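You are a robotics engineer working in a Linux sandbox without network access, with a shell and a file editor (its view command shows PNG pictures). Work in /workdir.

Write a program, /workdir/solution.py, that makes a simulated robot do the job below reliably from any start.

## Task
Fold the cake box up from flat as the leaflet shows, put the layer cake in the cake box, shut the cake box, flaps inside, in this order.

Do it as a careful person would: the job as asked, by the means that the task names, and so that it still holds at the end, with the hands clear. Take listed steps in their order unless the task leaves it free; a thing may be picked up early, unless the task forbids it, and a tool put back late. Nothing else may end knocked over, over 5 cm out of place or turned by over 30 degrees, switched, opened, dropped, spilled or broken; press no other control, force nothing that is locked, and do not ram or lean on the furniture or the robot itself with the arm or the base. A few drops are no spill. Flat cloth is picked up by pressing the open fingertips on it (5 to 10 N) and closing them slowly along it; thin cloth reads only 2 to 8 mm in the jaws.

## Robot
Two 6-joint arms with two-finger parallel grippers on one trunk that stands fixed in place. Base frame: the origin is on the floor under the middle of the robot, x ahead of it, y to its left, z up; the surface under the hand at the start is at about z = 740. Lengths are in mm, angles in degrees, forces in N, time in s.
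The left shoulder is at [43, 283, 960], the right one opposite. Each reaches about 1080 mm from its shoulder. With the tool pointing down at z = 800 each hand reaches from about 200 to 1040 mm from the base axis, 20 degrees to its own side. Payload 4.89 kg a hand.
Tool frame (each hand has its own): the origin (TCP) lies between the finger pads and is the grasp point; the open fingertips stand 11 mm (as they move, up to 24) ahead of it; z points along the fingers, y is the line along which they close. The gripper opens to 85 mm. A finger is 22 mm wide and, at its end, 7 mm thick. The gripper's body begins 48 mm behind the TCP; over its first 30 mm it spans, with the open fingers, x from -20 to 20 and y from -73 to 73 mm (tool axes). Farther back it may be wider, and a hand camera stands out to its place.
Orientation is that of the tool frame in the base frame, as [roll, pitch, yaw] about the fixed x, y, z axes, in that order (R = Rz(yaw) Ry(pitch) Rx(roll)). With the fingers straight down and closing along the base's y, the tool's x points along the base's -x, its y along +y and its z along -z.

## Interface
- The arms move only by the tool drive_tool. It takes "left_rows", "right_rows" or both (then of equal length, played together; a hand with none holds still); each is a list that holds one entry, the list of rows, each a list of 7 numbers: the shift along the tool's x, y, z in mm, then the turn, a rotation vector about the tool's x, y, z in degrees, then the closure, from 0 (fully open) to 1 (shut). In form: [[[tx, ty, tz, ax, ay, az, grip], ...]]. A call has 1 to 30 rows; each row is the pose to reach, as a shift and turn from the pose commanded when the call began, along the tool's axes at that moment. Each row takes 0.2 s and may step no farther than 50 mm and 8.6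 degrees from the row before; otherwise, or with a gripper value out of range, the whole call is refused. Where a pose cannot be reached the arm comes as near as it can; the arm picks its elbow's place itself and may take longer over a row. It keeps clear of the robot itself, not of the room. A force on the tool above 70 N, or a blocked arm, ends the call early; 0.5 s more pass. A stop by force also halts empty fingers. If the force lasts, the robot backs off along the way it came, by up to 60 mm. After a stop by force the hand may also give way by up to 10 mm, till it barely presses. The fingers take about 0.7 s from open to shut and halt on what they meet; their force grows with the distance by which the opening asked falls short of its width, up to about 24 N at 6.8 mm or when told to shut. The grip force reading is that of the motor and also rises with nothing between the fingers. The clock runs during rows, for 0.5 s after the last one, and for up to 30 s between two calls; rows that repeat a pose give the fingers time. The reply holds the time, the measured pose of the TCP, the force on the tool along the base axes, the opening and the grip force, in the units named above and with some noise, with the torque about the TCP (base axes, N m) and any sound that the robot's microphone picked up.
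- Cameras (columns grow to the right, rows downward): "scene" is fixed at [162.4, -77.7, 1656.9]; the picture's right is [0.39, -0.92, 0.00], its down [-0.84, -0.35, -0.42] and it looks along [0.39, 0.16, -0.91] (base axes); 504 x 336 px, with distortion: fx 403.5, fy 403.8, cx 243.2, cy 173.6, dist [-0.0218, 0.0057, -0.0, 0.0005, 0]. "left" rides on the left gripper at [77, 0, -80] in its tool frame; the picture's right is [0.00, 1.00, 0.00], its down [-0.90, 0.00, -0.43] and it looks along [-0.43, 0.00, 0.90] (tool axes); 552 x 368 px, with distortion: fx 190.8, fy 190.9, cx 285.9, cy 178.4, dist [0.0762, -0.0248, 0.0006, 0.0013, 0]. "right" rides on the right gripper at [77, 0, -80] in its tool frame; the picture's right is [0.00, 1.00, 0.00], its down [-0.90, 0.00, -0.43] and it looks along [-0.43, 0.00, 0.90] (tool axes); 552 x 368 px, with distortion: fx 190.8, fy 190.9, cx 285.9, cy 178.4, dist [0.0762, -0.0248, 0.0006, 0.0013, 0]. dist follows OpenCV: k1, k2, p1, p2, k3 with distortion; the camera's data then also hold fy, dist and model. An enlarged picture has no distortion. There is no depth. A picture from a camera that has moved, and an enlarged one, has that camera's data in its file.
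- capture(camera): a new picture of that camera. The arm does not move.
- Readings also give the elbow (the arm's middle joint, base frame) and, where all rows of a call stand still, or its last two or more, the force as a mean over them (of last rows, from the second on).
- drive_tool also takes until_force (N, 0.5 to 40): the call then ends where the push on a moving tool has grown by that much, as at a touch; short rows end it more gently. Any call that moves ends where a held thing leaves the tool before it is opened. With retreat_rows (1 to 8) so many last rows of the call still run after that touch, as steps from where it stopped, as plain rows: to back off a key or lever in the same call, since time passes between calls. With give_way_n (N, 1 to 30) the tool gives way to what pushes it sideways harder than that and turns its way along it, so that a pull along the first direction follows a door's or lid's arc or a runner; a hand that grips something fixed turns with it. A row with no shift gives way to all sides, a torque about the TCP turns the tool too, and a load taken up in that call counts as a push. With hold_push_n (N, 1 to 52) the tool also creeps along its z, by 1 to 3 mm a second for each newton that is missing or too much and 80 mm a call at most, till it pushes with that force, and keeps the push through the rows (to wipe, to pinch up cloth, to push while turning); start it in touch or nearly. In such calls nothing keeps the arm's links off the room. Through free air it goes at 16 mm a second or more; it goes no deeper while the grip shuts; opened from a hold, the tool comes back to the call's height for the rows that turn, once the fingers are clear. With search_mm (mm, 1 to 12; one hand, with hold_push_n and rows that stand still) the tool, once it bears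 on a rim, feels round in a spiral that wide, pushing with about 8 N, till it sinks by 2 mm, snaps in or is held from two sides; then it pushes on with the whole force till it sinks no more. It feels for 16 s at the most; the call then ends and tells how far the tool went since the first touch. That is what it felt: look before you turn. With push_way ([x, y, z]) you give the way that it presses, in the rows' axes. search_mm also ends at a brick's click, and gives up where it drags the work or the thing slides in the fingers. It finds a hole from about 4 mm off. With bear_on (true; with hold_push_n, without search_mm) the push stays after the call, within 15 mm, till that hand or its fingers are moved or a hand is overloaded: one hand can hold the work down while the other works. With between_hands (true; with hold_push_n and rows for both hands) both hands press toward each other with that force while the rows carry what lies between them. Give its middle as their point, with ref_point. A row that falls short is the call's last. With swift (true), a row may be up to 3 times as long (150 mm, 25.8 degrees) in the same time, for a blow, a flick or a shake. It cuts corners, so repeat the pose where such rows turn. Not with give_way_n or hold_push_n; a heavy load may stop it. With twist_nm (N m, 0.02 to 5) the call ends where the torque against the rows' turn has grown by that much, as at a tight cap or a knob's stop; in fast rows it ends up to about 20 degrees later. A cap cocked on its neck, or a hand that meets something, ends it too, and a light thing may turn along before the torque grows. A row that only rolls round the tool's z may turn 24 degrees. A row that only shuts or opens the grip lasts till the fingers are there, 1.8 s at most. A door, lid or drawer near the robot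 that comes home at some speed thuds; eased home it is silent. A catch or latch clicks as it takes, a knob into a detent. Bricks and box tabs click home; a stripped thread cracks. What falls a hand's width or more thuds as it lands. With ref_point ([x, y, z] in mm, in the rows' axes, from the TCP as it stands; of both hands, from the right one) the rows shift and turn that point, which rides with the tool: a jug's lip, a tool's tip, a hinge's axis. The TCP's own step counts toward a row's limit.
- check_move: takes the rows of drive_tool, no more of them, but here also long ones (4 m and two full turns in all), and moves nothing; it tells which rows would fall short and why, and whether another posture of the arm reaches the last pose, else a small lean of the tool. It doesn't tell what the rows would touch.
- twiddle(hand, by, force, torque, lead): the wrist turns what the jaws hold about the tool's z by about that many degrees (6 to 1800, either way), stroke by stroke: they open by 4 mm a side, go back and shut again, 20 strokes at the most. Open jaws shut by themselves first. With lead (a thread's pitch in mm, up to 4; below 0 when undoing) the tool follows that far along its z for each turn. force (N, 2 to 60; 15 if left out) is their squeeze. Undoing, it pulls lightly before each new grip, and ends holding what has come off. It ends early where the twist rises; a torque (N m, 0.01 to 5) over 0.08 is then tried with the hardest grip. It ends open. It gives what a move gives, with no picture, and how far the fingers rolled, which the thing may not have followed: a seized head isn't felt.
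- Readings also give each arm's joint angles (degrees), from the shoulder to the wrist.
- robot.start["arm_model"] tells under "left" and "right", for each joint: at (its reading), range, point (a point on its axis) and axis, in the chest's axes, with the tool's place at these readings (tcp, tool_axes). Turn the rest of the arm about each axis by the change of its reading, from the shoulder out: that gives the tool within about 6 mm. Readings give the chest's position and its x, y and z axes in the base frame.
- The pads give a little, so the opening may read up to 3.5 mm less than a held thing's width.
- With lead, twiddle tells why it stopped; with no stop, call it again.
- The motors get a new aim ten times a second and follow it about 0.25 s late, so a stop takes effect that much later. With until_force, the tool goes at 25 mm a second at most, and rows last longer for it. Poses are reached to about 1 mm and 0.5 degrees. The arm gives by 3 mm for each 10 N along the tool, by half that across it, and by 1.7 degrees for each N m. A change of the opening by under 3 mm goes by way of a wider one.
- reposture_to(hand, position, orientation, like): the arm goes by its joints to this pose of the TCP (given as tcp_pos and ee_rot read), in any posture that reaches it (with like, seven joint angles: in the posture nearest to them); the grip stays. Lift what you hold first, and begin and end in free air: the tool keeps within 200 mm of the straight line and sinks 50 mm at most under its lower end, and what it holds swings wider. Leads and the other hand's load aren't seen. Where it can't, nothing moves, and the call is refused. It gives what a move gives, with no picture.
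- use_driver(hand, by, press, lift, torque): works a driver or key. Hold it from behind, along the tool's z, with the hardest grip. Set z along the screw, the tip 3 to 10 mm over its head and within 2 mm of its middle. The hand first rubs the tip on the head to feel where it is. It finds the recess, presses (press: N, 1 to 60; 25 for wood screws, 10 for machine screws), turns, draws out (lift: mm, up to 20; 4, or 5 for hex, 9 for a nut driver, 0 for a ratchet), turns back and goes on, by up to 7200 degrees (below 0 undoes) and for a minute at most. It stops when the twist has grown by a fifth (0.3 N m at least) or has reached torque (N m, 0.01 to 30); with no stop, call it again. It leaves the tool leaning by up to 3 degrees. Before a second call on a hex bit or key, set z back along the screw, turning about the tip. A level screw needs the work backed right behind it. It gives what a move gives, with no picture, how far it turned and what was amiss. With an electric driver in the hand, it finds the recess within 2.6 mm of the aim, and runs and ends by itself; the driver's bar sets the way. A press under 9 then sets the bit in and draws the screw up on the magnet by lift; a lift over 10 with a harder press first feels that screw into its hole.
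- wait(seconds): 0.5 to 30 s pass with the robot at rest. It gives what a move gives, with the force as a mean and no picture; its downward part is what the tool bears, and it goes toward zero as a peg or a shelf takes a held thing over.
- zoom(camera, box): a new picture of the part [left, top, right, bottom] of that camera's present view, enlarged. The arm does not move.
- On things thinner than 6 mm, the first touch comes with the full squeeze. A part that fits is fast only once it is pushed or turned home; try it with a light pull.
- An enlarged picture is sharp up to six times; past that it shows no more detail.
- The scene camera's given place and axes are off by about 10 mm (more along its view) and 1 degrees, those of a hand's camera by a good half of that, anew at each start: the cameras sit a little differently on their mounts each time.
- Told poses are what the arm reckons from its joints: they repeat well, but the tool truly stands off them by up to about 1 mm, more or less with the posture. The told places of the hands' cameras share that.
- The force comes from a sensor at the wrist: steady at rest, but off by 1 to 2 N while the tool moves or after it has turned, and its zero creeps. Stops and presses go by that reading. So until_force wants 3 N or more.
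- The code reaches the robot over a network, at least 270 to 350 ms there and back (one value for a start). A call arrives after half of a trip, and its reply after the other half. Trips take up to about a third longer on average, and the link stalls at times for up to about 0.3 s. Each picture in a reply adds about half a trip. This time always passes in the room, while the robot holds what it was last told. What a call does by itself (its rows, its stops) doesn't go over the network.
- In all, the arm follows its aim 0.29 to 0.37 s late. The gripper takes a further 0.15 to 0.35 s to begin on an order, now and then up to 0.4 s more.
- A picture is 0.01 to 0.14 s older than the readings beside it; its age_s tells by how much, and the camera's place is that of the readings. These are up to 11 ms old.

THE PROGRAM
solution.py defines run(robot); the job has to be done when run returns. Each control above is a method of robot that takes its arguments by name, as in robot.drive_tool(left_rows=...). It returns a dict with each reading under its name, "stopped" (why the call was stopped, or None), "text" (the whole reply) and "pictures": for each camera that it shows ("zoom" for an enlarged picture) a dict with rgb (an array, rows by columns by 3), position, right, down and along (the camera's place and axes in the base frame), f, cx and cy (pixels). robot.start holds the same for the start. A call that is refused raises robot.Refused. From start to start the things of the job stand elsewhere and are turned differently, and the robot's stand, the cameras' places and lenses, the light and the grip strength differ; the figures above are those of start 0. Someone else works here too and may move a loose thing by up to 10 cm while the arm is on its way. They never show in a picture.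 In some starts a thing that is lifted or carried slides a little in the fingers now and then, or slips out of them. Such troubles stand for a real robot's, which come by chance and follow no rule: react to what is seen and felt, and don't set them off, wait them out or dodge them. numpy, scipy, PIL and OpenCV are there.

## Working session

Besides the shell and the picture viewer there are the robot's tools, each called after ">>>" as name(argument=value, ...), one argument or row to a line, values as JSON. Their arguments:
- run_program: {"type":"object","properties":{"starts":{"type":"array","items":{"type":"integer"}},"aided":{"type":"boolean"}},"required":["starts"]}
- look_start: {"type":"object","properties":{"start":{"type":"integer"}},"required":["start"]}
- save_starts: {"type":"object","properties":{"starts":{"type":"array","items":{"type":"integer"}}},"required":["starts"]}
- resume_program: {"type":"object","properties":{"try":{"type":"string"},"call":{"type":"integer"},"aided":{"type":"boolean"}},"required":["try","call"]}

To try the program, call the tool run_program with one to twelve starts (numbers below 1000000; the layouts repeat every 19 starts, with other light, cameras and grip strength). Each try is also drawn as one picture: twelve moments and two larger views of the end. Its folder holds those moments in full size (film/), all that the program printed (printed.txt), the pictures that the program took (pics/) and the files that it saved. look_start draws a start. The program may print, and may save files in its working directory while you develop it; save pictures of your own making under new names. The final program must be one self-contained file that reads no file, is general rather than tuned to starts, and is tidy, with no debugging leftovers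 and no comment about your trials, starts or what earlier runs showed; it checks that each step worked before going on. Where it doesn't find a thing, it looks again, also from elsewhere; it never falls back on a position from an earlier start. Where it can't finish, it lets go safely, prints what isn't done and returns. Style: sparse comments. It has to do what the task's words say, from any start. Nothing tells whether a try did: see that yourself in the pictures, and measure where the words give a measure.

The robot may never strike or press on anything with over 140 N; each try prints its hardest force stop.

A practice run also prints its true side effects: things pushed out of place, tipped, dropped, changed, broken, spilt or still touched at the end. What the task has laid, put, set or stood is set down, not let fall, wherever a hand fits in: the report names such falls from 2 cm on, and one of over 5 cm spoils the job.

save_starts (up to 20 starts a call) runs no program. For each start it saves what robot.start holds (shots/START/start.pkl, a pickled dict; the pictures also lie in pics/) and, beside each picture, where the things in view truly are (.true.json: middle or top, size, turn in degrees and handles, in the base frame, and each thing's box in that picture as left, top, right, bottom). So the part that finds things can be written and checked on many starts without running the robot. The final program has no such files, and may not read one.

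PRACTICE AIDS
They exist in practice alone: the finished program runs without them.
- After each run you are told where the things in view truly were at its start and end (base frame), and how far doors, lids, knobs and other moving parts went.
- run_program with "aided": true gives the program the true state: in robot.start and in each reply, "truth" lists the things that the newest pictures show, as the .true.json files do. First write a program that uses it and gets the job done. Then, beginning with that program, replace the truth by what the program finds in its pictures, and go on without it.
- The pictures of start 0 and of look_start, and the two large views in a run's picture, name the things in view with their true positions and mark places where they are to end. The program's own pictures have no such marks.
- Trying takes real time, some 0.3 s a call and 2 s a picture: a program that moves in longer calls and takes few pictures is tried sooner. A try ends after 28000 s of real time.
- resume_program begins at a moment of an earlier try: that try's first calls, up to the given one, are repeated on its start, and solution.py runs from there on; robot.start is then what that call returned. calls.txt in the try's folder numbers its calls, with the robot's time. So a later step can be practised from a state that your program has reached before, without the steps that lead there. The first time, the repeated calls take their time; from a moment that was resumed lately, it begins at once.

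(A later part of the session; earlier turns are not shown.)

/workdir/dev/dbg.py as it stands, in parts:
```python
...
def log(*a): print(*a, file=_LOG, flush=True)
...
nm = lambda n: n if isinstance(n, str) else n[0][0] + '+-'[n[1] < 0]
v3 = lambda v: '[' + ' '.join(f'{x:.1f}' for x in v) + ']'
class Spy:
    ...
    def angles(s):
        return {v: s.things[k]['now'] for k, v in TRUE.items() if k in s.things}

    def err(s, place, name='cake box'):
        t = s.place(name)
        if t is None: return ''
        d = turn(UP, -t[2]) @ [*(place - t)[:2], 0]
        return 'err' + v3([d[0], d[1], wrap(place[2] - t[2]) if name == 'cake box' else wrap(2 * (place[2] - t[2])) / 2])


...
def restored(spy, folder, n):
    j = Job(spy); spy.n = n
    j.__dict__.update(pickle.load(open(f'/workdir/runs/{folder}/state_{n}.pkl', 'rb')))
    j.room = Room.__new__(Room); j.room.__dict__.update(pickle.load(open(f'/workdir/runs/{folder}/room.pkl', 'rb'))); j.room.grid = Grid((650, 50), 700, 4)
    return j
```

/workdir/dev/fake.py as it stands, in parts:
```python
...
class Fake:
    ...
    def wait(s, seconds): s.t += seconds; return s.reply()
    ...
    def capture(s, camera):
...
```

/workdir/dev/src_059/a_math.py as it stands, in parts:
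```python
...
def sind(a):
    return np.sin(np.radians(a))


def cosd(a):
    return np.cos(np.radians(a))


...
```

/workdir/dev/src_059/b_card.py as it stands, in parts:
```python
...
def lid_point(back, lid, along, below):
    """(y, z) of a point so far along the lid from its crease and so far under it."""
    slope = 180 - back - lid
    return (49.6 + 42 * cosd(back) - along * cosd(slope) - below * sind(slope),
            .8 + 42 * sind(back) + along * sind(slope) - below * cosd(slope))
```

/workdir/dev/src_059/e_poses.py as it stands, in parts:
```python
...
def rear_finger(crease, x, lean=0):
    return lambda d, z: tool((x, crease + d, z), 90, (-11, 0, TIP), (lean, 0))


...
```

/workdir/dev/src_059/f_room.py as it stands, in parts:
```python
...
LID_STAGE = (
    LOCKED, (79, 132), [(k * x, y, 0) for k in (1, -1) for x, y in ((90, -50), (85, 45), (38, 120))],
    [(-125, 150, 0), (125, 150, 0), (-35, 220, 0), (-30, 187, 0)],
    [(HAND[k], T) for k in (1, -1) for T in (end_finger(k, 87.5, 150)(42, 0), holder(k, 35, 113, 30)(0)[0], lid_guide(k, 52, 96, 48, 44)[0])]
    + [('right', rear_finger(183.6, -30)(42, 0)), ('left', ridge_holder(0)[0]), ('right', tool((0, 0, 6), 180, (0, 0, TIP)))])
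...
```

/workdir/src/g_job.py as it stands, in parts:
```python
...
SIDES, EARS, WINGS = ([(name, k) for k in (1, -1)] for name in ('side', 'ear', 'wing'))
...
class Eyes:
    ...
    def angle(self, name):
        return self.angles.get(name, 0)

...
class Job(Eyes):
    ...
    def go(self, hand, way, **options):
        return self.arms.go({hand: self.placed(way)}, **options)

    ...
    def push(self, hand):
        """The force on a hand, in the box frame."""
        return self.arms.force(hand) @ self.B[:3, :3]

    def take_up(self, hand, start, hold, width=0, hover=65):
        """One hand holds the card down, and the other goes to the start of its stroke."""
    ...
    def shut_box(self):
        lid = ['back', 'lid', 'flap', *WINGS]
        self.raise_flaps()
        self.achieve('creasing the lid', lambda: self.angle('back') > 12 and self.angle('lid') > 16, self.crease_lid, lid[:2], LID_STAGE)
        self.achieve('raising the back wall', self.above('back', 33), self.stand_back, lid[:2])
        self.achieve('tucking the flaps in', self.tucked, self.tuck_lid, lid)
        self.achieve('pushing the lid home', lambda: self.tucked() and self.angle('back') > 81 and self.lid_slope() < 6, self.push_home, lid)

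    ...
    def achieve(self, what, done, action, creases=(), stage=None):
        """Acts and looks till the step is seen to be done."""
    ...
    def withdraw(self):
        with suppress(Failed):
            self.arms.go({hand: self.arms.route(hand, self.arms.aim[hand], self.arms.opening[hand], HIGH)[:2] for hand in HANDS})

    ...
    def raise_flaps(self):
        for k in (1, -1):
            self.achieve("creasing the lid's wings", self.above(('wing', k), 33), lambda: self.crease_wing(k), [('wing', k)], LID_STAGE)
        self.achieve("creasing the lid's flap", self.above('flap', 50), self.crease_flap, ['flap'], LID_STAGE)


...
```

```bash
cd /workdir; python3 - <<'E'
import cv2,numpy as np
fs=['runs/059_start1145/pics/349_left.png','runs/059_start1145/pics/350_right.png','runs/059_start1140/pics/378_left.png','runs/059_start1140/pics/379_right.png']
ims=[]
for f in fs:
    im=cv2.imread(f)[40:290,160:410]
    ims.append(cv2.resize(im,None,fx=2,fy=2,interpolation=cv2.INTER_CUBIC))
cv2.imwrite('pics/m.png',np.vstack([np.hstack(ims[:2]),np.hstack(ims[2:])]))
E
tail -25 runs/059_start1145/calls.txt | cut -c1-200; cat dev/t9.py; cat dev/dbg.py; cat dev/r.py; cat dev/build.sh
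```

```text
283 504.9 s drive_tool
284 506.8 s drive_tool
285 509.3 s drive_tool
286 511.1 s drive_tool
287 515.1 s drive_tool
288 515.4 s capture
289 515.9 s capture
290 517.1 s check_move
291 521.4 s drive_tool
292 521.9 s capture
293 522.4 s capture
294 524.8 s drive_tool
295 529.6 s drive_tool
296 531.1 s drive_tool
297 532.6 s drive_tool
298 534.1 s drive_tool
299 535.7 s drive_tool
300 537.3 s drive_tool
301 563.1 s wait
302 565.2 s drive_tool
303 567.0 s drive_tool
304 571.7 s drive_tool
305 572.0 s capture
306 572.5 s capture
307 575.0 s drive_tool
import re,glob,sys
for f in sorted(sum([glob.glob(f'runs/{r}_start*/log.txt') for r in sys.argv[1:]],[])):
    t=open(f).read()
    if 'push_home' not in t: print(f,'no push_home'); continue
    c=t[t.index('crease_lid'):t.index('tuck_lid')]
    catch=re.findall(r'catch off.*f\[(.*)\]',c)
    bl=re.findall(r'go r.*back=(-?\d+) lid=(\d+)',c)
    bl=[b for b in bl if int(b[0])>5]
    g=re.findall(r'guide.*back=(\d+) lid=(\d+) w\+=(\d+) w-=(\d+) flap=(\d+)',t)
    end=re.search(r'end #.*',t).group(0)
    print(f[5:-8],catch[:1],' '.join('/'.join(b) for b in bl[:4]),'| tuck',g[-2],'maxw',max(int(x[2]) for x in g),'|',re.sub(r'e\+.*back','back',end)[14:])


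# ======== development add-on ========
import pickle, time, traceback, os
np.set_printoptions(precision=1, suppress=True, linewidth=170)
_LOG = open('log.txt', 'w')
def log(*a): print(*a, file=_LOG, flush=True)
TRUE = {'right side': ('side', 1), 'left side': ('side', -1), 'right front ear': ('ear', 1), 'left front ear': ('ear', -1), 'front wall': 'front', 'wall top': 'ridge', 'inner wall': 'inner',
        'back wall': 'back', 'lid': 'lid', 'right lid wing': ('wing', 1), 'left lid wing': ('wing', -1), 'lid flap': 'flap'}
nm = lambda n: n if isinstance(n, str) else n[0][0] + '+-'[n[1] < 0]
v3 = lambda v: '[' + ' '.join(f'{x:.1f}' for x in v) + ']'


class Spy:
    def __init__(s, robot):
        s._r, s.n, s.t, s.things, s.start, s.Refused, s.hard = robot, 0, 0, {}, robot.start, robot.Refused, 0
        s.note(robot.start)

    def note(s, r):
        t = r.get('truth') or []
        if isinstance(t, dict): t = t.get('things', t)
        s.things.update({k['name'].replace('cake box ', ''): k for k in t})
        s.t = r.get('time_s', s.t)

    def __getattr__(s, name):
        def call(**kw):
            r = getattr(s._r, name)(**kw)
            s.n += 1; s.note(r)
            if r.get('stopped') and 'held thing' not in r['stopped']: log(f'      #{s.n} stop:', r['stopped'][:110] + (' || ' + r['text'].replace('\n', ' ')[:700] if 'limit' in r['stopped'] else ''))
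            for l in r.get('text', '').split('\n'):
                if any(w in l for w in ('click', 'thud', 'out of reach', 'fall short', 'crack')): log(f'      #{s.n} {name}:', l[:170])
            return r
        return call

    def place(s, name='cake box'):
        b = s.things.get(name)
        return b and np.array([*b['centre'][:2], b['yaw']])

    def angles(s):
        return {v: s.things[k]['now'] for k, v in TRUE.items() if k in s.things}

    def err(s, place, name='cake box'):
        t = s.place(name)
        if t is None: return ''
        d = turn(UP, -t[2]) @ [*(place - t)[:2], 0]
        return 'err' + v3([d[0], d[1], wrap(place[2] - t[2]) if name == 'cake box' else wrap(2 * (place[2] - t[2])) / 2])


def true_angles(spy, names=None):
    return ' '.join(f'{nm(n)}={a:.0f}' for n, a in spy.angles().items() if abs(a) >= .5 and (names is None or n in names))


def wrap_method(cls, name, after=None, before=None):
    plain = getattr(cls, name)
    def method(self, *a, **k):
        if before: before(self, *a, **k)
        try:
            r = plain(self, *a, **k)
        except Failed as e:
            if name in ('glance', 'catch', 'look'): log(f'    {name} FAILED #{self.robot.n}', e, f'share {FITS[-1].share:.2f}', self.robot.err(FITS[-1].place), 'was', self.robot.err(self.place), true_angles(self.robot))
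            raise
        if after: after(self, r, *a, **k)
        return r
    setattr(cls, name, method)


FITS, SHOTS = [], []
wrap_method(Fit, '__init__', after=lambda f, *a, **k: FITS.__setitem__(slice(None), FITS[-6:] + [f]))
wrap_method(Eyes, 'see', after=lambda j, v, c: SHOTS.append(dict(n=j.robot.n, camera=c, pic={**v.pic, 'rgb': cv2.imencode('.png', v.pic['rgb'])[1]}, seat=v.seat, place=j.place, angles=dict(j.angles), things=dict(j.robot.things), doing=getattr(j, 'doing', ''))))
STATE = ('seats', 'place', 'angles', 'locked', 'cake', 'lack')
def after_look(j, r, *a, **k):
    spy = j.robot; T = spy.angles()
    log(f'  look #{spy.n} t{spy.t:.0f} {v3(j.place)} {spy.err(j.place)} sh{max([f.share for f in FITS if f.place is j.place] + [0]):.2f}', ' '.join(f"{nm(n)}={j.angles[n]:.0f}" + (f"/{T[n]:.0f}" if n in T else '') for n in j.angles if not (j.locked and n in LOCKED and abs(T.get(n, 90) - j.angles[n]) < 6)))
    pickle.dump({k: getattr(j, k, 0) for k in STATE}, open(f'state_{spy.n}.pkl', 'wb'))
def after_survey(j, r):
    log(f'survey #{j.robot.n} t{j.robot.t:.0f} {v3(j.place)} {j.robot.err(j.place)} sh{FITS[-1].share:.2f} cake {v3(j.cake)} {j.robot.err(j.cake, "layer cake")}')
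    pickle.dump(j.room.__dict__ | {'grid': None}, open('room.pkl', 'wb'))
    pickle.dump({k: getattr(j, k, 0) for k in STATE}, open(f'state_{j.robot.n}.pkl', 'wb'))
wrap_method(Eyes, 'look', after_look)
wrap_method(Eyes, 'survey', after_survey)
wrap_method(Eyes, 'glance', lambda j, r, *h, **k: log(f"    glance {''.join(x[0] for x in h)} {j.robot.err(FITS[-1].place)} d{np.linalg.norm((FITS[-1].place - j.place)[:2]):.1f} sh{FITS[-1].share:.2f} n{len(FITS[-1].error)}"))
wrap_method(Job, 'catch', lambda j, r, hand, f, reach, force, z: log(f'    catch off {r[0]:.1f} d {r[1] - reach:.1f} z {z:.1f} at {j.tip_height(hand):.1f} in {j.room.support(j.B, [f(reach, 0)[:3, 3]]):.0f} f{v3(j.push(hand))}'))
wrap_method(Job, 'sight_cake', lambda j, r: log(f'    cake {v3(j.cake)} {j.robot.err(j.cake, "layer cake")}'))
wrap_method(Job, 'cake_is_in', lambda j, r: log(f'    cake in {r} {j.robot.err(j.cake, "layer cake")}', v3(apply(np.linalg.inv(j.B), [*j.cake[:2], TABLE]))))
wrap_method(Job, 'guide', lambda j, r, way, step: log(f"    guide {v3(way[-1])} l{v3(j.push('left'))} r{v3(j.push('right'))} {j.robot.err(j.place)}", true_angles(j.robot, ('back', 'lid', 'flap', *WINGS))))
wrap_method(Job, 'best_place', lambda j, r, st: log(f'    goal {v3(r[0])} lack {r[1]:.0f}'))
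def tipat(j, hand, T): return apply(np.linalg.inv(j.B) @ T, [0, 0, TIP])
VERBOSE = []
def after_go(j, r, hand, way, **k):
    if VERBOSE: log(f"      #{j.robot.n} go {hand} aim{v3(tipat(j, hand, j.arms.aim[hand]))} at{v3(tipat(j, hand, j.arms.place(hand)))} f{v3(j.push(hand))} zero{v3(j.arms.zero[hand])} w{j.arms.width(hand):.1f} g{j.arms.state[hand + '_gripper_force']:.0f}")
    if j.doing in ('locking the front wall', 'raising the front wall'): log(f"    go {hand} w{j.arms.width('left'):.1f}/{j.arms.opening['left']:.1f} g{j.arms.state['left_gripper_force']:.0f} l{v3(j.push('left'))} r{v3(j.push('right'))} {j.robot.err(j.place)}", true_angles(j.robot, ('front', 'ridge', 'inner', *EARS, *SIDES)))
    if j.doing in ('creasing the lid', 'raising the back wall') and hand == 'right': log(f"    go r{v3(j.push('right'))} {j.robot.err(j.place)}", true_angles(j.robot, ('back', 'lid', 'flap', *WINGS)))
    if j.doing == 'pushing the lid home': log(f"    go {hand} tip{v3(apply(np.linalg.inv(j.B) @ j.arms.place(hand), [0, 0, TIP]))} l{v3(j.push('left'))} r{v3(j.push('right'))} {j.robot.err(j.place)}", true_angles(j.robot, ('back', 'lid', 'flap', *WINGS)))
wrap_method(Job, 'go', after_go)
wrap_method(Job, 'square_sides', lambda j, r: log('    squared', j.robot.err(j.place), true_angles(j.robot)))
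wrap_method(Job, 'set_cake_down', before=lambda j: log(f"    set down: width {j.arms.width('right'):.1f} grip {j.arms.state['right_gripper_force']:.1f}"), after=lambda j, r: log(f"    down at {j.arms.place('right')[2, 3] - TABLE - tips(52):.1f}", j.robot.things['layer cake'].get('foot_top_z') if j.robot.things else ''))
for _n in ('fold_side', 'slide', 'fold_ear', 'hook_inner', 'raise_front', 'lock_front', 'crease_wing', 'crease_flap', 'put_cake', 'crease_lid', 'stand_back', 'tuck_lid', 'push_home'):
    wrap_method(Job, _n, before=lambda j, *a, _n=_n, **k: log(_n, [x for x in a if isinstance(x, (int, str))], f'#{j.robot.n}'))
_print = print
def print(*a, **k):
    _print(*a, **k)
    if 'file' not in k: _print('PRINT', *a, file=_LOG, flush=True)
_run = run
def run(robot):
    spy = Spy(robot)
    try:
        (resume if 'resume' in globals() else _run)(spy)
    except Exception:
        log(traceback.format_exc()); _print(traceback.format_exc()[-400:])
    finally:
        if spy.things:
            log('before wait', true_angles(spy)); spy.wait(seconds=20); spy.capture(camera='scene')
        log(f'end #{spy.n} t{spy.t:.0f}', true_angles(spy))
        pickle.dump(SHOTS, open('shots.pkl', 'wb'))


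def restored(spy, folder, n):
    j = Job(spy); spy.n = n
    j.__dict__.update(pickle.load(open(f'/workdir/runs/{folder}/state_{n}.pkl', 'rb')))
    j.room = Room.__new__(Room); j.room.__dict__.update(pickle.load(open(f'/workdir/runs/{folder}/room.pkl', 'rb'))); j.room.grid = Grid((650, 50), 700, 4)
    return j
def resume(spy):
    j = restored(spy, '052_start47', 9)
    finger, hold = end_finger(-1, 91, 0), holder(1, 55, 0, 56, 0)
    j.take_up('left', finger(17, 8), hold)
    out = []
    for y in (0, 75, 0, 75):
        f = end_finger(-1, 91, y)
        j.go('left', [f(5, 8)])
        for z in (.3, -1, -2.3):
            j.go('left', [f(5, z)] * 3); out.append(f"{y}:{z}:{j.tip_height('left'):.2f}/{j.push('left')[2]:.1f}")
        j.go('left', [f(5, 8)])
    log(*out)
    for i in range(10):
        try:
            j.go('left', [finger(17, 8)]); j.arms.settle('left')
            z = j.feel_edge('left', finger, 42)
            off, d = j.catch('left', finger, 42, 7, z)
            if i == 9: j.stroke('left', finger, 42, off, d, z, 160, 60); break
            j.go('left', [finger(47, z + .5), finger(47, 8)])
        except Failed as e:
            j.go('left', [finger(50, 8)]); j.arms.settle('left'); j.arms.bear('right', 25)
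    j.look(SIDES)
#!/bin/bash
# build.sh [extra dev files]: src/*.py plus add-ons -> solution.py
cd /workdir; cat src/*.py > solution.py; for f in "$@"; do cat dev/$f >> solution.py; done; python3 -m py_compile solution.py; python3 -m pyflakes solution.py 2>/dev/null | head
```

View /workdir/pics/m.png

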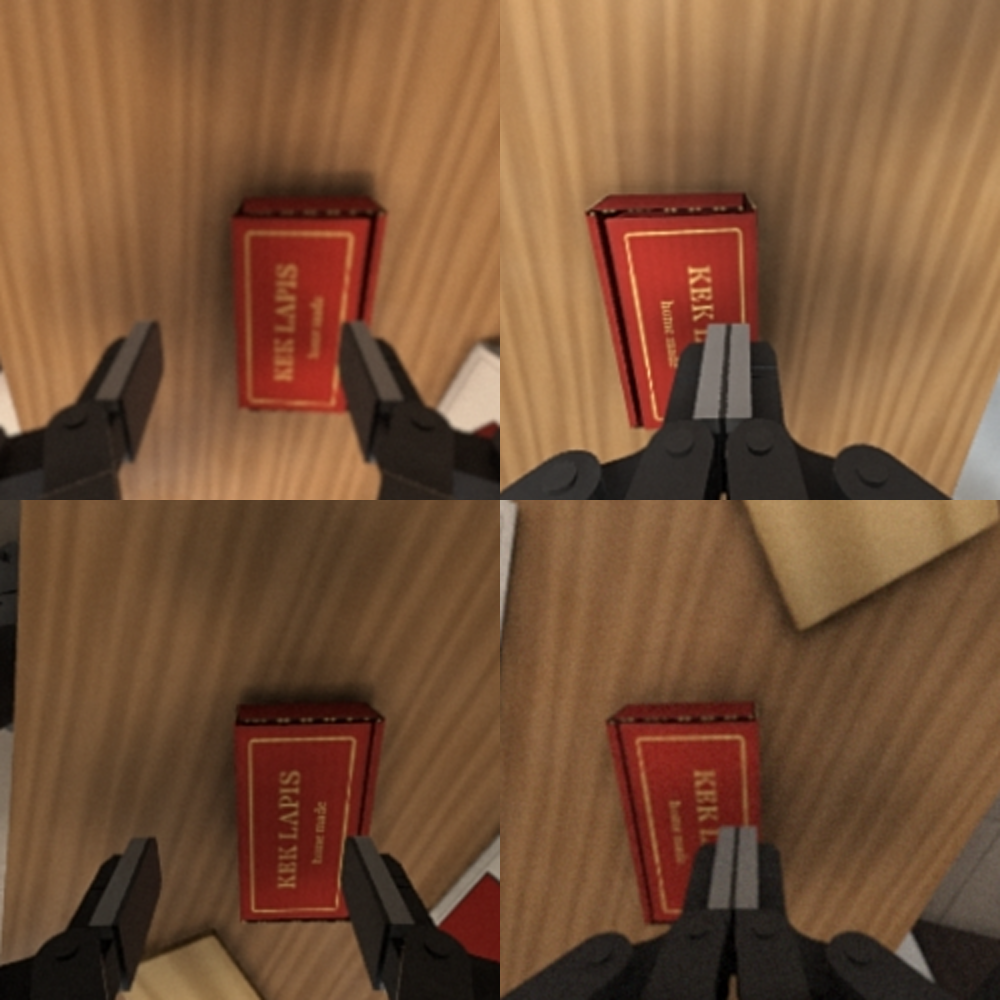

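```bash
cd /workdir; cp solution.py dev/solution_059.py; python3 dev/t9.py 058; sed -n '/crease_wing/,$p' runs/058_start52/log.txt | cut -c1-190
```

```text
058_start1 ['-1.3 7.5 0.4'] 61/40 73/69 72/88 32/44 | tuck ('50', '118', '87', '87', '73') maxw 96 | s+=90 s-=89 back=89 lid=90 w+=87 w-=87 flap=90
058_start34 ['-1.4 6.5 0.2'] 62/39 74/68 74/86 35/43 | tuck ('50', '118', '87', '87', '73') maxw 98 | s+=89 s-=89 back=84 lid=92 w+=87 w-=87 flap=87
058_start38 ['-1.9 9.3 3.7'] 56/41 52/84 23/44 20/39 | tuck ('48', '119', '87', '87', '74') maxw 100 | s+=89 s-=89 back=89 lid=91 w+=87 w-=87 flap=89
058_start4 ['-0.9 6.1 1.1'] 61/41 75/68 75/86 35/43 | tuck ('49', '119', '87', '87', '69') maxw 98 | s+=89 s-=89 back=88 lid=90 w+=87 w-=87 flap=89
058_start40 ['-0.6 7.9 1.0'] 61/40 75/68 76/85 36/42 | tuck ('52', '118', '87', '87', '69') maxw 97 | s+=89 s-=89 back=88 lid=92 w+=87 w-=87 flap=88
058_start47 ['-2.8 9.6 2.5'] 59/43 74/69 74/86 33/43 | tuck ('54', '117', '87', '87', '70') maxw 102 | s+=90 s-=89 back=90 lid=90 w+=87 w-=87 flap=90
058_start48 ['-2.7 8.8 1.1'] 63/39 76/66 77/84 35/42 | tuck ('55', '116', '87', '87', '73') maxw 95 | s+=89 s-=89 back=90 lid=90 w+=87 w-=87 flap=90
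058_start51 ['-2.6 6.7 0.3'] 59/42 70/72 69/92 30/46 | tuck ('51', '118', '87', '87', '74') maxw 97 | s+=90 s-=89 back=90 lid=92 w+=87 w-=87 flap=88
058_start52 ['-1.0 7.1 0.9'] 60/43 68/73 67/92 26/40 | tuck ('46', '120', '87', '87', '74') maxw 98 | s+=89 s-=89 back=84 lid=93 w+=87 w-=87 flap=85
058_start54 ['-0.6 7.4 2.4'] 58/45 67/74 66/94 25/44 | tuck ('48', '120', '87', '87', '74') maxw 98 | s+=89 s-=89 back=87 lid=92 w+=87 w-=87 flap=88
058_start55 ['-1.0 6.0 0.9'] 61/40 72/70 73/88 33/44 | tuck ('48', '120', '87', '87', '73') maxw 98 | s+=89 s-=89 back=89 lid=91 w+=87 w-=87 flap=89
058_start6 ['-1.2 6.6 1.4'] 61/40 73/70 73/87 34/44 | tuck ('48', '120', '87', '87', '73') maxw 98 | s+=89 s-=89 back=87 lid=92 w+=87 w-=87 flap=88
crease_wing [1] #154
    glance lr err[-0.2 -0.3 0.0] d2.5 sh0.95 n452
    catch off 0.6 d -2.2 z 0.6 at 0.9 in 18 f[8.7 0.6 0.9]
  look #170 t297 [449.8 73.9 90.9] err[-0.1 0.2 -0.1] sh0.98 ridge=92/86 inner=87/93 w+=47/43
crease_wing [-1] #170
    glance lr err[0.1 0.4 0.0] d0.2 sh0.99 n430
    catch off 1.0 d -2.2 z 0.0 at 0.0 in 22 f[-9.7 -0.9 1.7]
  look #186 t323 [450.0 74.1 90.9] err[0.1 1.0 -0.1] sh0.98 ridge=92/86 inner=87/93 w+=46/43 w-=48/44
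crease_flap [] #186
    glance lr err[0.8 0.5 0.1] d0.9 sh0.98 n292
    catch off -1.9 d -6.7 z -1.3 at -2.6 in -58 f[-2.7 10.7 0.4]
  look #206 t358 [452.6 77.1 91.8] err[0.1 0.4 -0.2] sh0.99 ridge=92/86 inner=87/93 w+=45/43 w-=47/44 flap=74/74
    cake in False err[-0.8 0.1 0.3] [-256.7 -19.3 0.0]
put_cake [] #206
    cake [481.8 -180.4 177.3] err[0.8 -1.4 0.3]
    glance l err[0.3 -0.0 -0.1] d0.4 sh0.95 n198
    glance l err[0.2 0.1 -0.1] d0.4 sh0.95 n169
    set down: width 52.1 grip 12.5
      #220 stop: stopped in row 15 (right hand): the force on the tool changed by as much as was asked; the commanded pose now 
    down at 6.1 [742.0, 772.0]
  look #224 t396 [452.7 76.5 91.7] err[-0.5 0.3 -0.3] sh0.98 ridge=92/86 inner=87/93 w+=45/43 w-=47/44 flap=73/74
    cake in True err[2.6 2.2 -1.0] [2.4 11.9 0.0]
crease_lid [] #224
    glance lr err[-1.0 0.0 -0.4] d0.6 sh0.99 n324
    go r[3.7 -0.7 -1.5] err[-0.5 0.3 -0.3] w+=43 w-=44 flap=74
    go r[-0.1 0.7 -0.7] err[-0.5 0.3 -0.3] w+=43 w-=44 flap=75
    go r[-0.6 5.2 -0.1] err[0.5 0.3 -0.3] back=-2 w+=43 w-=44 flap=91
    go r[-0.6 5.8 0.1] err[0.5 0.3 -0.3] back=-2 w+=43 w-=44 flap=91
    go r[-1.0 7.1 0.9] err[0.5 1.3 -0.3] back=-1 w+=43 w-=44 flap=91
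    catch off -0.8 d -3.8 z 1.0 at 1.4 in -22 f[-1.0 7.1 0.9]
    go r[0.7 1.0 0.7] err[0.5 1.3 -0.3] back=60 lid=43 w+=43 w-=44 flap=76
    go r[0.2 0.5 0.6] err[0.5 1.3 -0.3] back=68 lid=73 w+=43 w-=44 flap=74
    go r[-0.4 0.6 0.4] err[0.5 1.3 -0.3] back=67 lid=92 w+=26 w-=26 flap=74
    go r[-0.2 -0.4 -0.5] err[0.5 1.3 -0.3] back=26 lid=40 w+=33 w-=34 flap=74
  look #243 t433 [453.2 76.8 92.0] err[0.9 0.7 -0.0] sh0.99 ridge=92/86 inner=87/93 w+=35/33 w-=35/34 flap=73/74 back=28/26 lid=37/40
stand_back [] #243
    glance lr err[0.3 0.4 -0.1] d0.7 sh0.99 n284
    go r[3.8 -0.9 -1.7] err[0.9 0.7 -0.0] back=26 lid=40 w+=33 w-=34 flap=74
    go r[-1.2 1.0 0.3] err[0.9 0.7 -0.0] back=89 lid=49 w+=33 w-=34 flap=74
    go r[-0.3 -0.6 -0.6] err[0.9 0.7 -0.0] back=43 lid=47 w+=33 w-=34 flap=74
  look #255 t456 [453.9 76.2 91.9] err[0.2 0.1 -0.1] sh0.95 ridge=92/86 inner=87/93 w+=32/33 w-=33/34 flap=73/74 back=58/43 lid=27/47
tuck_lid [] #255
    glance lr err[-0.7 1.4 -0.0] d1.6 sh0.90 n498
    guide [57.7 27.2 62.0 62.0 0.6 -27.7] l[0.1 0.8 3.2] r[3.3 -1.0 -1.3] err[0.2 0.1 -0.1] back=43 lid=47 w+=33 w-=34 flap=74
    guide [66.5 33.5 68.0 62.0 0.6] l[0.1 0.4 -1.6] r[0.0 0.3 0.0] err[0.2 0.1 -0.1] back=54 lid=51 w+=36 w-=36 flap=74
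    guide [66.5 33.5 68.0 41.0] l[0.8 0.7 -0.8] r[-2.1 -0.2 -0.3] err[-0.7 1.1 -0.1] back=53 lid=54 w+=98 w-=99 flap=74
    guide [52.0 95.0 47.5 41.0] l[0.9 -0.1 2.1] r[-1.5 -0.3 0.0] err[-0.8 0.1 -0.1] back=34 lid=108 w+=98 w-=100 flap=74
    guide [52.0 95.0 47.5 57.0] l[-1.0 0.1 -1.0] r[-0.1 -0.3 0.5] err[-1.8 0.2 -0.1] back=41 lid=104 w+=87 w-=87 flap=74
    guide [52.0 118.0 48.0 58.0] l[-0.0 -0.2 0.2] r[-0.4 0.2 0.4] err[-1.8 0.2 -0.1] back=46 lid=120 w+=87 w-=87 flap=74
    guide [52.0 118.0 48.0 58.0 1.0 -15.0] l[-0.1 0.8 -1.7] r[-0.0 -0.3 -0.1] err[-1.8 0.2 -0.1] back=46 lid=118 w+=87 w-=87 flap=74
  look #269 t481 [453.3 78.5 92.1] err[0.5 0.7 0.1] sh0.96 ridge=92/86 inner=87/94 w+=88/87 w-=88/87 flap=73/74 back=46/46 lid=117/118
push_home [] #269
    glance lr err[0.1 0.1 0.1] d0.7 sh0.97 n403
    go right tip[-3.3 59.7 32.1] l[-0.8 -1.5 0.2] r[-0.7 1.9 -0.4] err[0.7 3.7 -0.9] back=86 lid=93 w+=87 w-=87 flap=86
    go right tip[-2.9 58.4 32.2] l[-0.3 -1.4 0.2] r[0.5 2.5 -0.2] err[0.7 4.7 -0.9] back=88 lid=92 w+=87 w-=87 flap=88
    go right tip[-2.9 56.8 32.5] l[0.0 -1.4 -0.2] r[0.4 2.6 -0.5] err[0.7 4.7 -0.9] back=90 lid=90 w+=87 w-=87 flap=90
    go right tip[-3.0 56.0 32.4] l[-0.5 -2.3 -0.3] r[0.0 3.6 -0.1] err[0.7 4.7 -0.9] back=90 lid=90 w+=87 w-=87 flap=91
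    go right tip[-2.9 55.2 32.3] l[0.0 -4.6 -0.9] r[-0.2 5.4 0.7] err[-0.2 5.7 -0.9] back=90 lid=90 w+=87 w-=87 flap=91
    go right tip[-3.0 54.0 32.4] l[0.4 -5.9 -0.5] r[-0.3 7.2 1.4] err[-0.2 6.7 -0.9] back=90 lid=90 w+=87 w-=87 flap=91
    go right tip[-2.6 78.5 31.6] l[-0.8 -0.3 0.6] r[-0.2 -0.3 -0.6] err[0.7 3.7 -0.9] back=89 lid=90 w+=87 w-=87 flap=90
    go left tip[-3.6 -27.4 51.9] l[-0.9 0.0 -0.5] r[-0.2 -0.2 -0.4] err[0.7 3.7 -0.9] back=87 lid=92 w+=87 w-=87 flap=88
  look #286 t538 [456.3 77.9 93.0] err[-0.0 0.7 -0.0] sh0.97 ridge=92/85 inner=87/94 w+=88/87 w-=88/87 flap=86/85 back=83/84 lid=99/93
PRINT The box is folded up and shut, with the cake in it.
before wait s+=89 s-=89 e+=90 e-=90 front=89 ridge=85 inner=94 back=84 lid=93 w+=87 w-=87 flap=85
end #289 t562 s+=89 s-=89 e+=90 e-=90 front=89 ridge=85 inner=94 back=84 lid=93 w+=87 w-=87 flap=85
```

```bash
cd /workdir; cat > dev/r.py <<'E'
def fine(spy): 
    a = spy.angles(); return ' '.join(f'{nm(n)}={a[n]:.1f}' for n in ('back', 'lid', 'flap', *WINGS, *SIDES))
def resume(spy):
    j = restored(spy, '058_start52', 243)
    j.doing = 'x'
    finger = rear_finger(49.6, -30)
    y, z = lid_point(j.angle('back'), j.angle('lid'), 92, 0)
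    j.take_up('right', finger(max(y, 90) - 24, max(z - 86, 4)), ridge_holder)
    at = lambda a: finger(42 * cosd(a) + .8, 42 * sind(a) + 2)
    def release(tag):
        j.go('right', [finger(25, 38), finger(60, 38)], step=15); spy.wait(seconds=3); spy.capture(camera='scene')
        log(tag, 'rest', fine(spy))
    for dwell in (0, 0, 0, 30, 90, 0):
        j.go('right', [at(a) for a in (45, 55, 65, 75, 84, 92, 92, 92)], step=9)
        spy.capture(camera='scene'); log('held', fine(spy), v3(j.push('right')))
        for _ in range(dwell // 30): spy.wait(seconds=30)
        release(f'dwell {dwell}')
    spy.wait(seconds=30); spy.capture(camera='scene'); log('later', fine(spy))
    j.go('right', [at(a) for a in (45, 55, 65, 75, 84, 92, 92, 92)], step=9)
    for a in (95, 98, 101, 104, 107, 110):
        j.go('right', [finger(42 * cosd(a) + .8, 36)] * 3)
        spy.capture(camera='scene'); log(a, fine(spy), v3(j.push('right')), spy.err(j.place))
        if j.push('right')[1] > 12: break
    release('over')
E
dev/build.sh dbg.py r.py; ls runs/058_start52/*.pkl | head -40; grep -n "^24[0-5] " runs/058_start52/calls.txt
```

```text
runs/058_start52/room.pkl
runs/058_start52/shots.pkl
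runs/058_start52/state_100.pkl
runs/058_start52/state_122.pkl
runs/058_start52/state_154.pkl
runs/058_start52/state_170.pkl
runs/058_start52/state_186.pkl
runs/058_start52/state_206.pkl
runs/058_start52/state_224.pkl
runs/058_start52/state_243.pkl
runs/058_start52/state_255.pkl
runs/058_start52/state_269.pkl
runs/058_start52/state_286.pkl
runs/058_start52/state_29.pkl
runs/058_start52/state_40.pkl
runs/058_start52/state_56.pkl
runs/058_start52/state_69.pkl
runs/058_start52/state_82.pkl
runs/058_start52/state_9.pkl
240:240 428.3 s drive_tool
241:241 432.7 s drive_tool
242:242 433.0 s capture
243:243 433.6 s capture
244:244 434.4 s check_move
245:245 438.8 s drive_tool
```

>>> resume_program(
  try="058_start52",
  call=241,
  aided=true,
)

```text
start 52: the program ran to its end; ended at 698 s after 55 calls; force stops 0; side effects: cake box front is still touched; cake box roll is still touched; picture: runs/060_start52/film.png
truly, at the start (base frame, mm): cake box middle [496.0, 174.0, 741.0], turned 7.0 degrees; layer cake middle [481.0, -179.0, 767.0], turned -3.0 degrees; cake box inside top [496.0, 175.0, 742.0], turned 7.0 degrees; cake box right lid wing middle [581.0, 325.0, 741.0], turned to 0.0 degrees (shut 90.0, open 0.0); box leaflet middle [765.0, 216.0, 873.0], turned -98.0 degrees; cake box lid middle [480.0, 310.0, 741.0], turned to 0.0 degrees (shut 90.0, open 0.0); cake box lid flap middle [472.0, 373.0, 741.0], turned to 0.0 degrees (shut 90.0, open 0.0); cake box back wall middle [488.0, 244.0, 741.0], turned to 0.0 degrees (shut 90.0, open 0.0); cake box right side middle [607.0, 187.0, 741.0], turned to -0.0 degrees (shut 90.0, open 0.0); cake board middle [481.0, -179.0, 746.0], turned -7.0 degrees; cake box left lid wing middle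 [377.0, 301.0, 741.0], turned to 0.0 degrees (shut 90.0, open 0.0); cake box right front ear middle [616.0, 114.0, 741.0], turned to -0.0 degrees (shut 90.0, open 0.0); cake box front wall middle [505.0, 104.0, 741.0], turned to -0.0 degrees (shut 90.0, open 0.0); cake box left side middle [385.0, 160.0, 741.0], turned to -0.0 degrees (shut 90.0, open 0.0); cake box wall top middle [508.0, 80.0, 741.0], turned to -0.0 degrees (shut 90.0, open 0.0); cake box inner wall middle [510.0, 58.0, 741.0], turned to -0.0 degrees (shut 90.0, open 0.0)
truly, at the end (base frame, mm): cake box middle [454.0, 76.0, 741.0], turned 93.0 degrees; layer cake middle [444.0, 75.0, 757.0], turned 92.0 degrees; cake box inside top [453.0, 76.0, 742.0], turned 93.0 degrees; cake box lid middle [386.0, 73.0, 820.0], turned to 47.1 degrees (shut 90.0, open 0.0); cake box wall top middle [501.0, 78.0, 783.0], turned to 85.3 degrees (shut 90.0, open 0.0); cake box front wall middle [504.0, 78.0, 762.0], turned to 90.1 degrees (shut 90.0, open 0.0); cake box inner wall middle [499.0, 78.0, 763.0], turned to 93.7 degrees (shut 90.0, open 0.0); cake box back wall middle [392.0, 73.0, 758.0], turned to 52.1 degrees (shut 90.0, open 0.0); cake box right side middle [450.0, 167.0, 762.0], turned to 89.0 degrees (shut 90.0, open 0.0); cake box left lid wing middle [400.0, -27.0, 821.0], turned to 34.0 degrees (shut 90.0, open 0.0); cake box lid flap middle [411.0, 74.0, 867.0], turned to 74.2 degrees (shut 90.0, open 0.0); cake box right lid wing middle [391.0, 173.0, 821.0], turned to 33.3 degrees (shut 90.0, open 0.0); cake box left side middle [458.0, -15.0, 762.0], turned to 89.0 degrees (shut 90.0, open 0.0); box leaflet middle [765.0, 216.0, 873.0], turned -98.0 degrees; cake board middle [481.0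, -179.0, 746.0], turned -7.0 degrees
truly, parts that move: cake box right lid wing turns from 90 (shut) to 0 (open) degrees: 0 at the start, 0 to 86 on the way, 33.3 at the end; cake box lid turns from 90 (shut) to 0 (open) degrees: 0 at the start, 0 to 92.3 on the way, 47.1 at the end; cake box lid flap turns from 90 (shut) to 0 (open) degrees: 0 at the start, -4.1 to 141.9 on the way, 74.2 at the end; cake box back wall turns from 90 (shut) to 0 (open) degrees: 0 at the start, -1.7 to 92.1 on the way, 52.1 at the end; cake box right side turns from 90 (shut) to 0 (open) degrees: -0 at the start, -0 to 156.2 on the way, 89 at the end; cake box left lid wing turns from 90 (shut) to 0 (open) degrees: 0 at the start, 0 to 87.4 on the way, 34 at the end; cake box right front ear turns from 90 (shut) to 0 (open) degrees: -0 at the start, -47.7 to 143.2 on the way, 89.5 at the end; cake box front wall turns from 90 (shut) to 0 (open) degrees: -0 at the start, -0.1 to 90.6 on the way, 90.1 at the end
```

```bash
cd /workdir; cat runs/060_start52/log.txt | cut -c1-170
```

```text
    glance lr err[-0.1 0.3 -0.0] d1.0 sh0.99 n320
held back=88.1 lid=50.0 flap=74.4 w+=33.1 w-=33.7 s+=89.0 s-=89.0 [0.5 1.1 0.5]
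dwell 0 rest back=43.7 lid=47.4 flap=74.4 w+=33.1 w-=33.8 s+=89.0 s-=89.0
held back=88.5 lid=48.6 flap=74.4 w+=33.1 w-=33.8 s+=89.0 s-=88.9 [-0.6 1.4 0.5]
dwell 0 rest back=46.4 lid=47.3 flap=74.4 w+=33.1 w-=33.8 s+=88.9 s-=88.9
held back=88.3 lid=47.3 flap=74.4 w+=33.1 w-=33.8 s+=88.9 s-=88.9 [-0.9 0.8 0.2]
dwell 0 rest back=47.9 lid=47.3 flap=74.4 w+=33.1 w-=33.8 s+=88.9 s-=88.9
held back=87.4 lid=47.1 flap=74.4 w+=33.1 w-=33.8 s+=88.9 s-=88.9 [0.5 1.2 0.5]
dwell 30 rest back=48.4 lid=47.1 flap=74.4 w+=33.1 w-=33.8 s+=88.9 s-=88.9
held back=88.4 lid=47.0 flap=74.4 w+=33.1 w-=33.8 s+=88.9 s-=88.9 [0.9 1.4 1.8]
dwell 90 rest back=49.7 lid=47.0 flap=74.3 w+=33.2 w-=33.9 s+=88.9 s-=88.9
held back=87.1 lid=47.0 flap=74.3 w+=33.2 w-=33.9 s+=88.9 s-=88.9 [-0.8 1.1 1.3]
dwell 0 rest back=49.7 lid=47.0 flap=74.3 w+=33.3 w-=33.9 s+=88.9 s-=88.9
later back=49.7 lid=46.9 flap=74.2 w+=33.3 w-=34.0 s+=88.9 s-=88.9
95 back=92.1 lid=47.2 flap=74.2 w+=33.3 w-=34.0 s+=88.9 s-=88.9 [-1.4 5.4 14.5] err[0.9 0.7 -0.0]
98 back=92.1 lid=47.2 flap=74.2 w+=33.3 w-=34.0 s+=88.9 s-=88.9 [-2.6 11.0 15.7] err[0.9 0.7 -0.0]
101 back=92.1 lid=47.2 flap=74.2 w+=33.3 w-=34.0 s+=89.0 s-=89.0 [-4.4 14.2 16.6] err[0.9 0.7 -0.0]
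over rest back=52.1 lid=47.2 flap=74.2 w+=33.3 w-=34.0 s+=89.0 s-=89.0
before wait s+=89 s-=89 e+=90 e-=90 front=90 ridge=85 inner=94 back=52 lid=47 w+=33 w-=34 flap=74
end #298 t697 s+=89 s-=89 e+=90 e-=90 front=90 ridge=85 inner=94 back=52 lid=47 w+=33 w-=34 flap=74
```

```bash
cd /workdir
cat > dev/r.py <<'E'
def fine(spy): 
    a = spy.angles(); return ' '.join(f'{nm(n)}={a[n]:.1f}' for n in ('back', 'lid', 'flap', *WINGS, *SIDES))
def stroke(self, hand, finger, reach, off, d, z, top, back):
    def arc(a):
        if a > 90:
            return finger(off + (reach - 7) * cosd(a) + .8 * sind(a), (reach - 7) * sind(a) - .8 * cosd(a) + z + 1.2)
        late = np.interp(a, [45, 90], [0, 1])
        radius = (d - off) * (1 - late) + reach * late
        return finger(off + radius * cosd(a) + .8 * sind(a) * late, radius * sind(a) - 7 * late + z + .4)
    top = 155
    self.go(hand, [arc(a) for a in (3, 7, 13, 22, 33, *np.linspace(45, top, int((top - 46) / 15) + 2), top, top)])
    self.robot.wait(seconds=5)
    self.go(hand, [arc(a) for a in np.linspace(top, back, 5)[1:]])
Job.stroke = stroke
def resume(spy):
    j = restored(spy, '058_start52', 186)
    j.raise_flaps()
    j.achieve('putting the cake in', j.cake_is_in, j.put_cake, stage=LID_STAGE)
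    j.shut_box()
    j.withdraw()
    log(fine(spy))
E
dev/build.sh dbg.py r.py
```

```text
(no output)
```

>>> resume_program(
  try="058_start52",
  call=184,
  aided=true,
)

```text
start 52: the program ran to its end; ended at 546 s after 93 calls; force stops 0; side effects: none; picture: runs/061_start52/film.png
truly, at the start (base frame, mm): cake box middle [496.0, 174.0, 741.0], turned 7.0 degrees; layer cake middle [481.0, -179.0, 767.0], turned -3.0 degrees; cake box inside top [496.0, 175.0, 742.0], turned 7.0 degrees; cake box right lid wing middle [581.0, 325.0, 741.0], turned to 0.0 degrees (shut 90.0, open 0.0); box leaflet middle [765.0, 216.0, 873.0], turned -98.0 degrees; cake box lid middle [480.0, 310.0, 741.0], turned to 0.0 degrees (shut 90.0, open 0.0); cake box lid flap middle [472.0, 373.0, 741.0], turned to 0.0 degrees (shut 90.0, open 0.0); cake box back wall middle [488.0, 244.0, 741.0], turned to 0.0 degrees (shut 90.0, open 0.0); cake box right side middle [607.0, 187.0, 741.0], turned to -0.0 degrees (shut 90.0, open 0.0); cake board middle [481.0, -179.0, 746.0], turned -7.0 degrees; cake box left lid wing middle [377.0, 301.0, 741.0], turned to 0.0 degrees (shut 90.0, open 0.0); cake box right front ear middle [616.0, 114.0, 741.0], turned to -0.0 degrees (shut 90.0, open 0.0); cake box front wall middle [505.0, 104.0, 741.0], turned to -0.0 degrees (shut 90.0, open 0.0); cake box left side middle [385.0, 160.0, 741.0], turned to -0.0 degrees (shut 90.0, open 0.0); cake box wall top middle [508.0, 80.0, 741.0], turned to -0.0 degrees (shut 90.0, open 0.0); cake box inner wall middle [510.0, 58.0, 741.0], turned to -0.0 degrees (shut 90.0, open 0.0)
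truly, at the end (base frame, mm): cake box inside top [455.0, 78.0, 742.0], turned 93.0 degrees; cake box lid middle [450.0, 77.0, 785.0], turned to 91.2 degrees (shut 90.0, open 0.0); cake box right lid wing middle [449.0, 166.0, 770.0], turned to 87.2 degrees (shut 90.0, open 0.0); cake box left lid wing middle [458.0, -11.0, 770.0], turned to 87.2 degrees (shut 90.0, open 0.0); cake box right side middle [452.0, 169.0, 762.0], turned to 88.9 degrees (shut 90.0, open 0.0); cake box left side middle [461.0, -14.0, 762.0], turned to 88.9 degrees (shut 90.0, open 0.0); cake box wall top middle [504.0, 80.0, 783.0], turned to 85.4 degrees (shut 90.0, open 0.0); cake box back wall middle [405.0, 75.0, 762.0], turned to 85.9 degrees (shut 90.0, open 0.0); cake box inner wall middle [501.0, 80.0, 763.0], turned to 93.6 degrees (shut 90.0, open 0.0); cake box front wall middle [506.0, 80.0, 762.0], turned to 89.3 degrees (shut 90.0, open 0.0); cake board middle [481.0, -179.0, 746.0], turned -7.0 degrees; box leaflet middle [765.0, 216.0, 873.0], turned -98.0 degrees
truly, parts that move: cake box right lid wing turns from 90 (shut) to 0 (open) degrees: 0 at the start, 0 to 97.9 on the way, 87.2 at the end; cake box lid turns from 90 (shut) to 0 (open) degrees: 0 at the start, 0 to 124 on the way, 91.2 at the end; cake box lid flap turns from 90 (shut) to 0 (open) degrees: 0 at the start, -6.5 to 154.1 on the way, 90.4 at the end; cake box back wall turns from 90 (shut) to 0 (open) degrees: 0 at the start, -0.4 to 90.9 on the way, 85.9 at the end; cake box right side turns from 90 (shut) to 0 (open) degrees: -0 at the start, -0 to 156.2 on the way, 88.9 at the end; cake box left lid wing turns from 90 (shut) to 0 (open) degrees: 0 at the start, 0 to 101.5 on the way, 87.2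 at the end; cake box right front ear turns from 90 (shut) to 0 (open) degrees: -0 at the start, -47.7 to 143.2 on the way, 89.5 at the end; cake box front wall turns from 90 (shut) to 0 (open) degrees: -0 at the start, -0.1 to 90.6 on the way, 89.3 at the end
```

```bash
cd /workdir; cat runs/061_start52/log.txt | grep -v glance | cut -c1-170
```

```text
crease_flap [] #186
    catch off -2.0 d -7.0 z -2.0 at -3.4 in -58 f[-2.9 12.1 -0.2]
  look #208 t364 [452.8 77.3 92.0] err[0.3 0.2 0.0] sh0.99 ridge=92/86 inner=87/93 w+=46/43 w-=47/44 flap=92/90
    cake in False err[-0.8 0.1 0.3] [-257.0 -18.4 0.0]
put_cake [] #208
    cake [481.6 -180.6 177.2] err[0.7 -1.6 0.2]
    set down: width 52.1 grip 12.8
      #222 stop: stopped in row 15 (right hand): the force on the tool changed by as much as was asked; the commanded pose now 
    down at 6.8 [742.0, 772.0]
  look #226 t403 [453.0 77.0 91.9] err[0.0 0.0 -0.1] sh0.98 ridge=92/86 inner=87/93 w+=46/43 w-=47/44 flap=91/90
    cake in True err[3.1 1.9 1.0] [2.4 11.9 0.0]
crease_lid [] #226
    go r[3.2 -0.6 -2.1] err[0.0 0.0 -0.1] w+=43 w-=44 flap=90
    go r[-0.1 0.0 -0.4] err[0.0 0.0 -0.1] w+=43 w-=44 flap=90
    go r[-0.5 3.9 -0.2] err[0.0 0.0 -0.1] w+=43 w-=44 flap=92
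    go r[-0.9 5.0 -0.3] err[0.0 1.0 -0.1] w+=43 w-=44 flap=92
    go r[-2.5 6.6 -0.3] err[0.0 1.0 -0.1] w+=43 w-=44 flap=92
    catch off -1.0 d -4.1 z 1.0 at 0.8 in -22 f[-2.5 6.6 -0.3]
    go r[0.8 1.0 1.1] err[0.0 1.0 -0.1] back=63 lid=37 w+=43 w-=44 flap=91
    go r[-0.2 0.6 0.9] err[0.0 1.0 -0.1] back=73 lid=69 w+=43 w-=44 flap=91
    go r[-0.4 0.1 1.4] err[0.0 1.0 -0.1] back=73 lid=88 w+=24 w-=24 flap=91
    go r[0.1 -0.0 -0.3] err[0.0 1.0 -0.1] back=38 lid=44 w+=33 w-=34 flap=91
  look #245 t440 [453.7 77.2 92.1] err[0.2 0.3 0.1] sh0.99 ridge=92/86 inner=87/93 w+=34/33 w-=34/34 flap=91/91 back=42/38 lid=39/44
tuck_lid [] #245
    guide [41.6 38.8 62.0 62.0 0.6 -30.0] l[1.0 0.9 2.1] r[3.3 -1.4 -1.4] err[0.2 0.3 0.1] back=38 lid=44 w+=33 w-=34 flap=91
    guide [53.0 47.0 68.0 62.0 0.6] l[-0.3 -0.5 -1.3] r[0.2 0.8 -0.7] err[0.2 0.3 0.1] back=50 lid=50 w+=35 w-=36 flap=91
    guide [53.0 47.0 68.0 41.0] l[1.4 -0.6 -2.0] r[-2.3 0.7 -0.4] err[0.3 1.3 -0.9] back=48 lid=54 w+=96 w-=102 flap=91
    guide [52.0 95.0 47.5 41.0] l[-0.4 -0.2 0.1] r[-0.9 0.3 0.8] err[0.3 1.3 -0.9] back=40 lid=104 w+=98 w-=101 flap=91
    guide [52.0 95.0 47.5 57.0] l[-0.4 -0.3 -1.2] r[0.1 0.2 0.0] err[-0.8 0.4 0.1] back=42 lid=103 w+=87 w-=87 flap=91
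    guide [52.0 118.0 48.0 58.0] l[-0.4 0.3 -0.7] r[-0.1 0.6 0.0] err[-0.8 0.4 0.1] back=44 lid=121 w+=87 w-=87 flap=84
    guide [52.0 118.0 48.0 58.0 1.0 -15.0] l[-0.9 0.3 -1.8] r[-0.2 0.5 -0.2] err[-0.8 0.4 0.1] back=44 lid=119 w+=87 w-=87 flap=84
  look #259 t465 [453.8 77.9 92.4] err[-0.1 0.2 0.4] sh0.97 ridge=92/86 inner=87/94 w+=88/87 w-=88/87 flap=91/84 back=44/44 lid=118/119
push_home [] #259
    go right tip[-3.2 59.3 32.1] l[-0.2 -1.5 1.1] r[-0.3 1.8 0.1] err[0.1 3.2 -0.6] back=88 lid=92 w+=87 w-=87 flap=88
    go right tip[-2.7 58.3 32.2] l[0.1 -1.3 0.8] r[-0.7 2.3 -0.3] err[0.1 3.2 -0.6] back=90 lid=91 w+=87 w-=87 flap=89
    go right tip[-2.6 56.9 32.1] l[-0.6 -2.1 0.3] r[-0.7 3.7 0.4] err[0.0 4.2 0.4] back=90 lid=90 w+=87 w-=87 flap=90
    go right tip[-3.1 56.1 32.1] l[0.1 -3.2 -0.5] r[0.2 4.6 0.3] err[0.1 4.2 -0.6] back=91 lid=90 w+=87 w-=87 flap=90
    go right tip[-3.0 55.5 32.1] l[0.3 -5.0 -0.2] r[-0.8 6.5 0.8] err[0.2 5.2 -0.6] back=91 lid=90 w+=87 w-=87 flap=90
    go right tip[-3.0 54.6 32.1] l[0.0 -6.2 -0.6] r[-1.0 8.0 1.3] err[0.2 6.2 -0.6] back=91 lid=90 w+=87 w-=87 flap=91
    go right tip[-3.0 78.6 31.8] l[-0.5 0.9 0.6] r[0.4 -0.4 -0.2] err[0.0 2.2 -0.6] back=91 lid=90 w+=87 w-=87 flap=90
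    go left tip[-4.5 -27.4 52.0] l[-0.5 1.1 -0.6] r[0.2 -0.5 -0.7] err[0.0 2.2 -0.6] back=86 lid=91 w+=87 w-=87 flap=90
  look #276 t521 [455.6 77.9 92.8] err[-0.1 0.4 -0.2] sh0.98 ridge=92/85 inner=87/94 w+=88/87 w-=88/87 flap=86/90 back=86/86 lid=99/91
back=85.9 lid=91.2 flap=90.4 w+=87.2 w-=87.2 s+=88.9 s-=88.9
before wait s+=89 s-=89 e+=90 e-=90 front=89 ridge=85 inner=94 back=86 lid=91 w+=87 w-=87 flap=90
end #279 t545 s+=89 s-=89 e+=90 e-=90 front=89 ridge=85 inner=94 back=86 lid=91 w+=87 w-=87 flap=90
```

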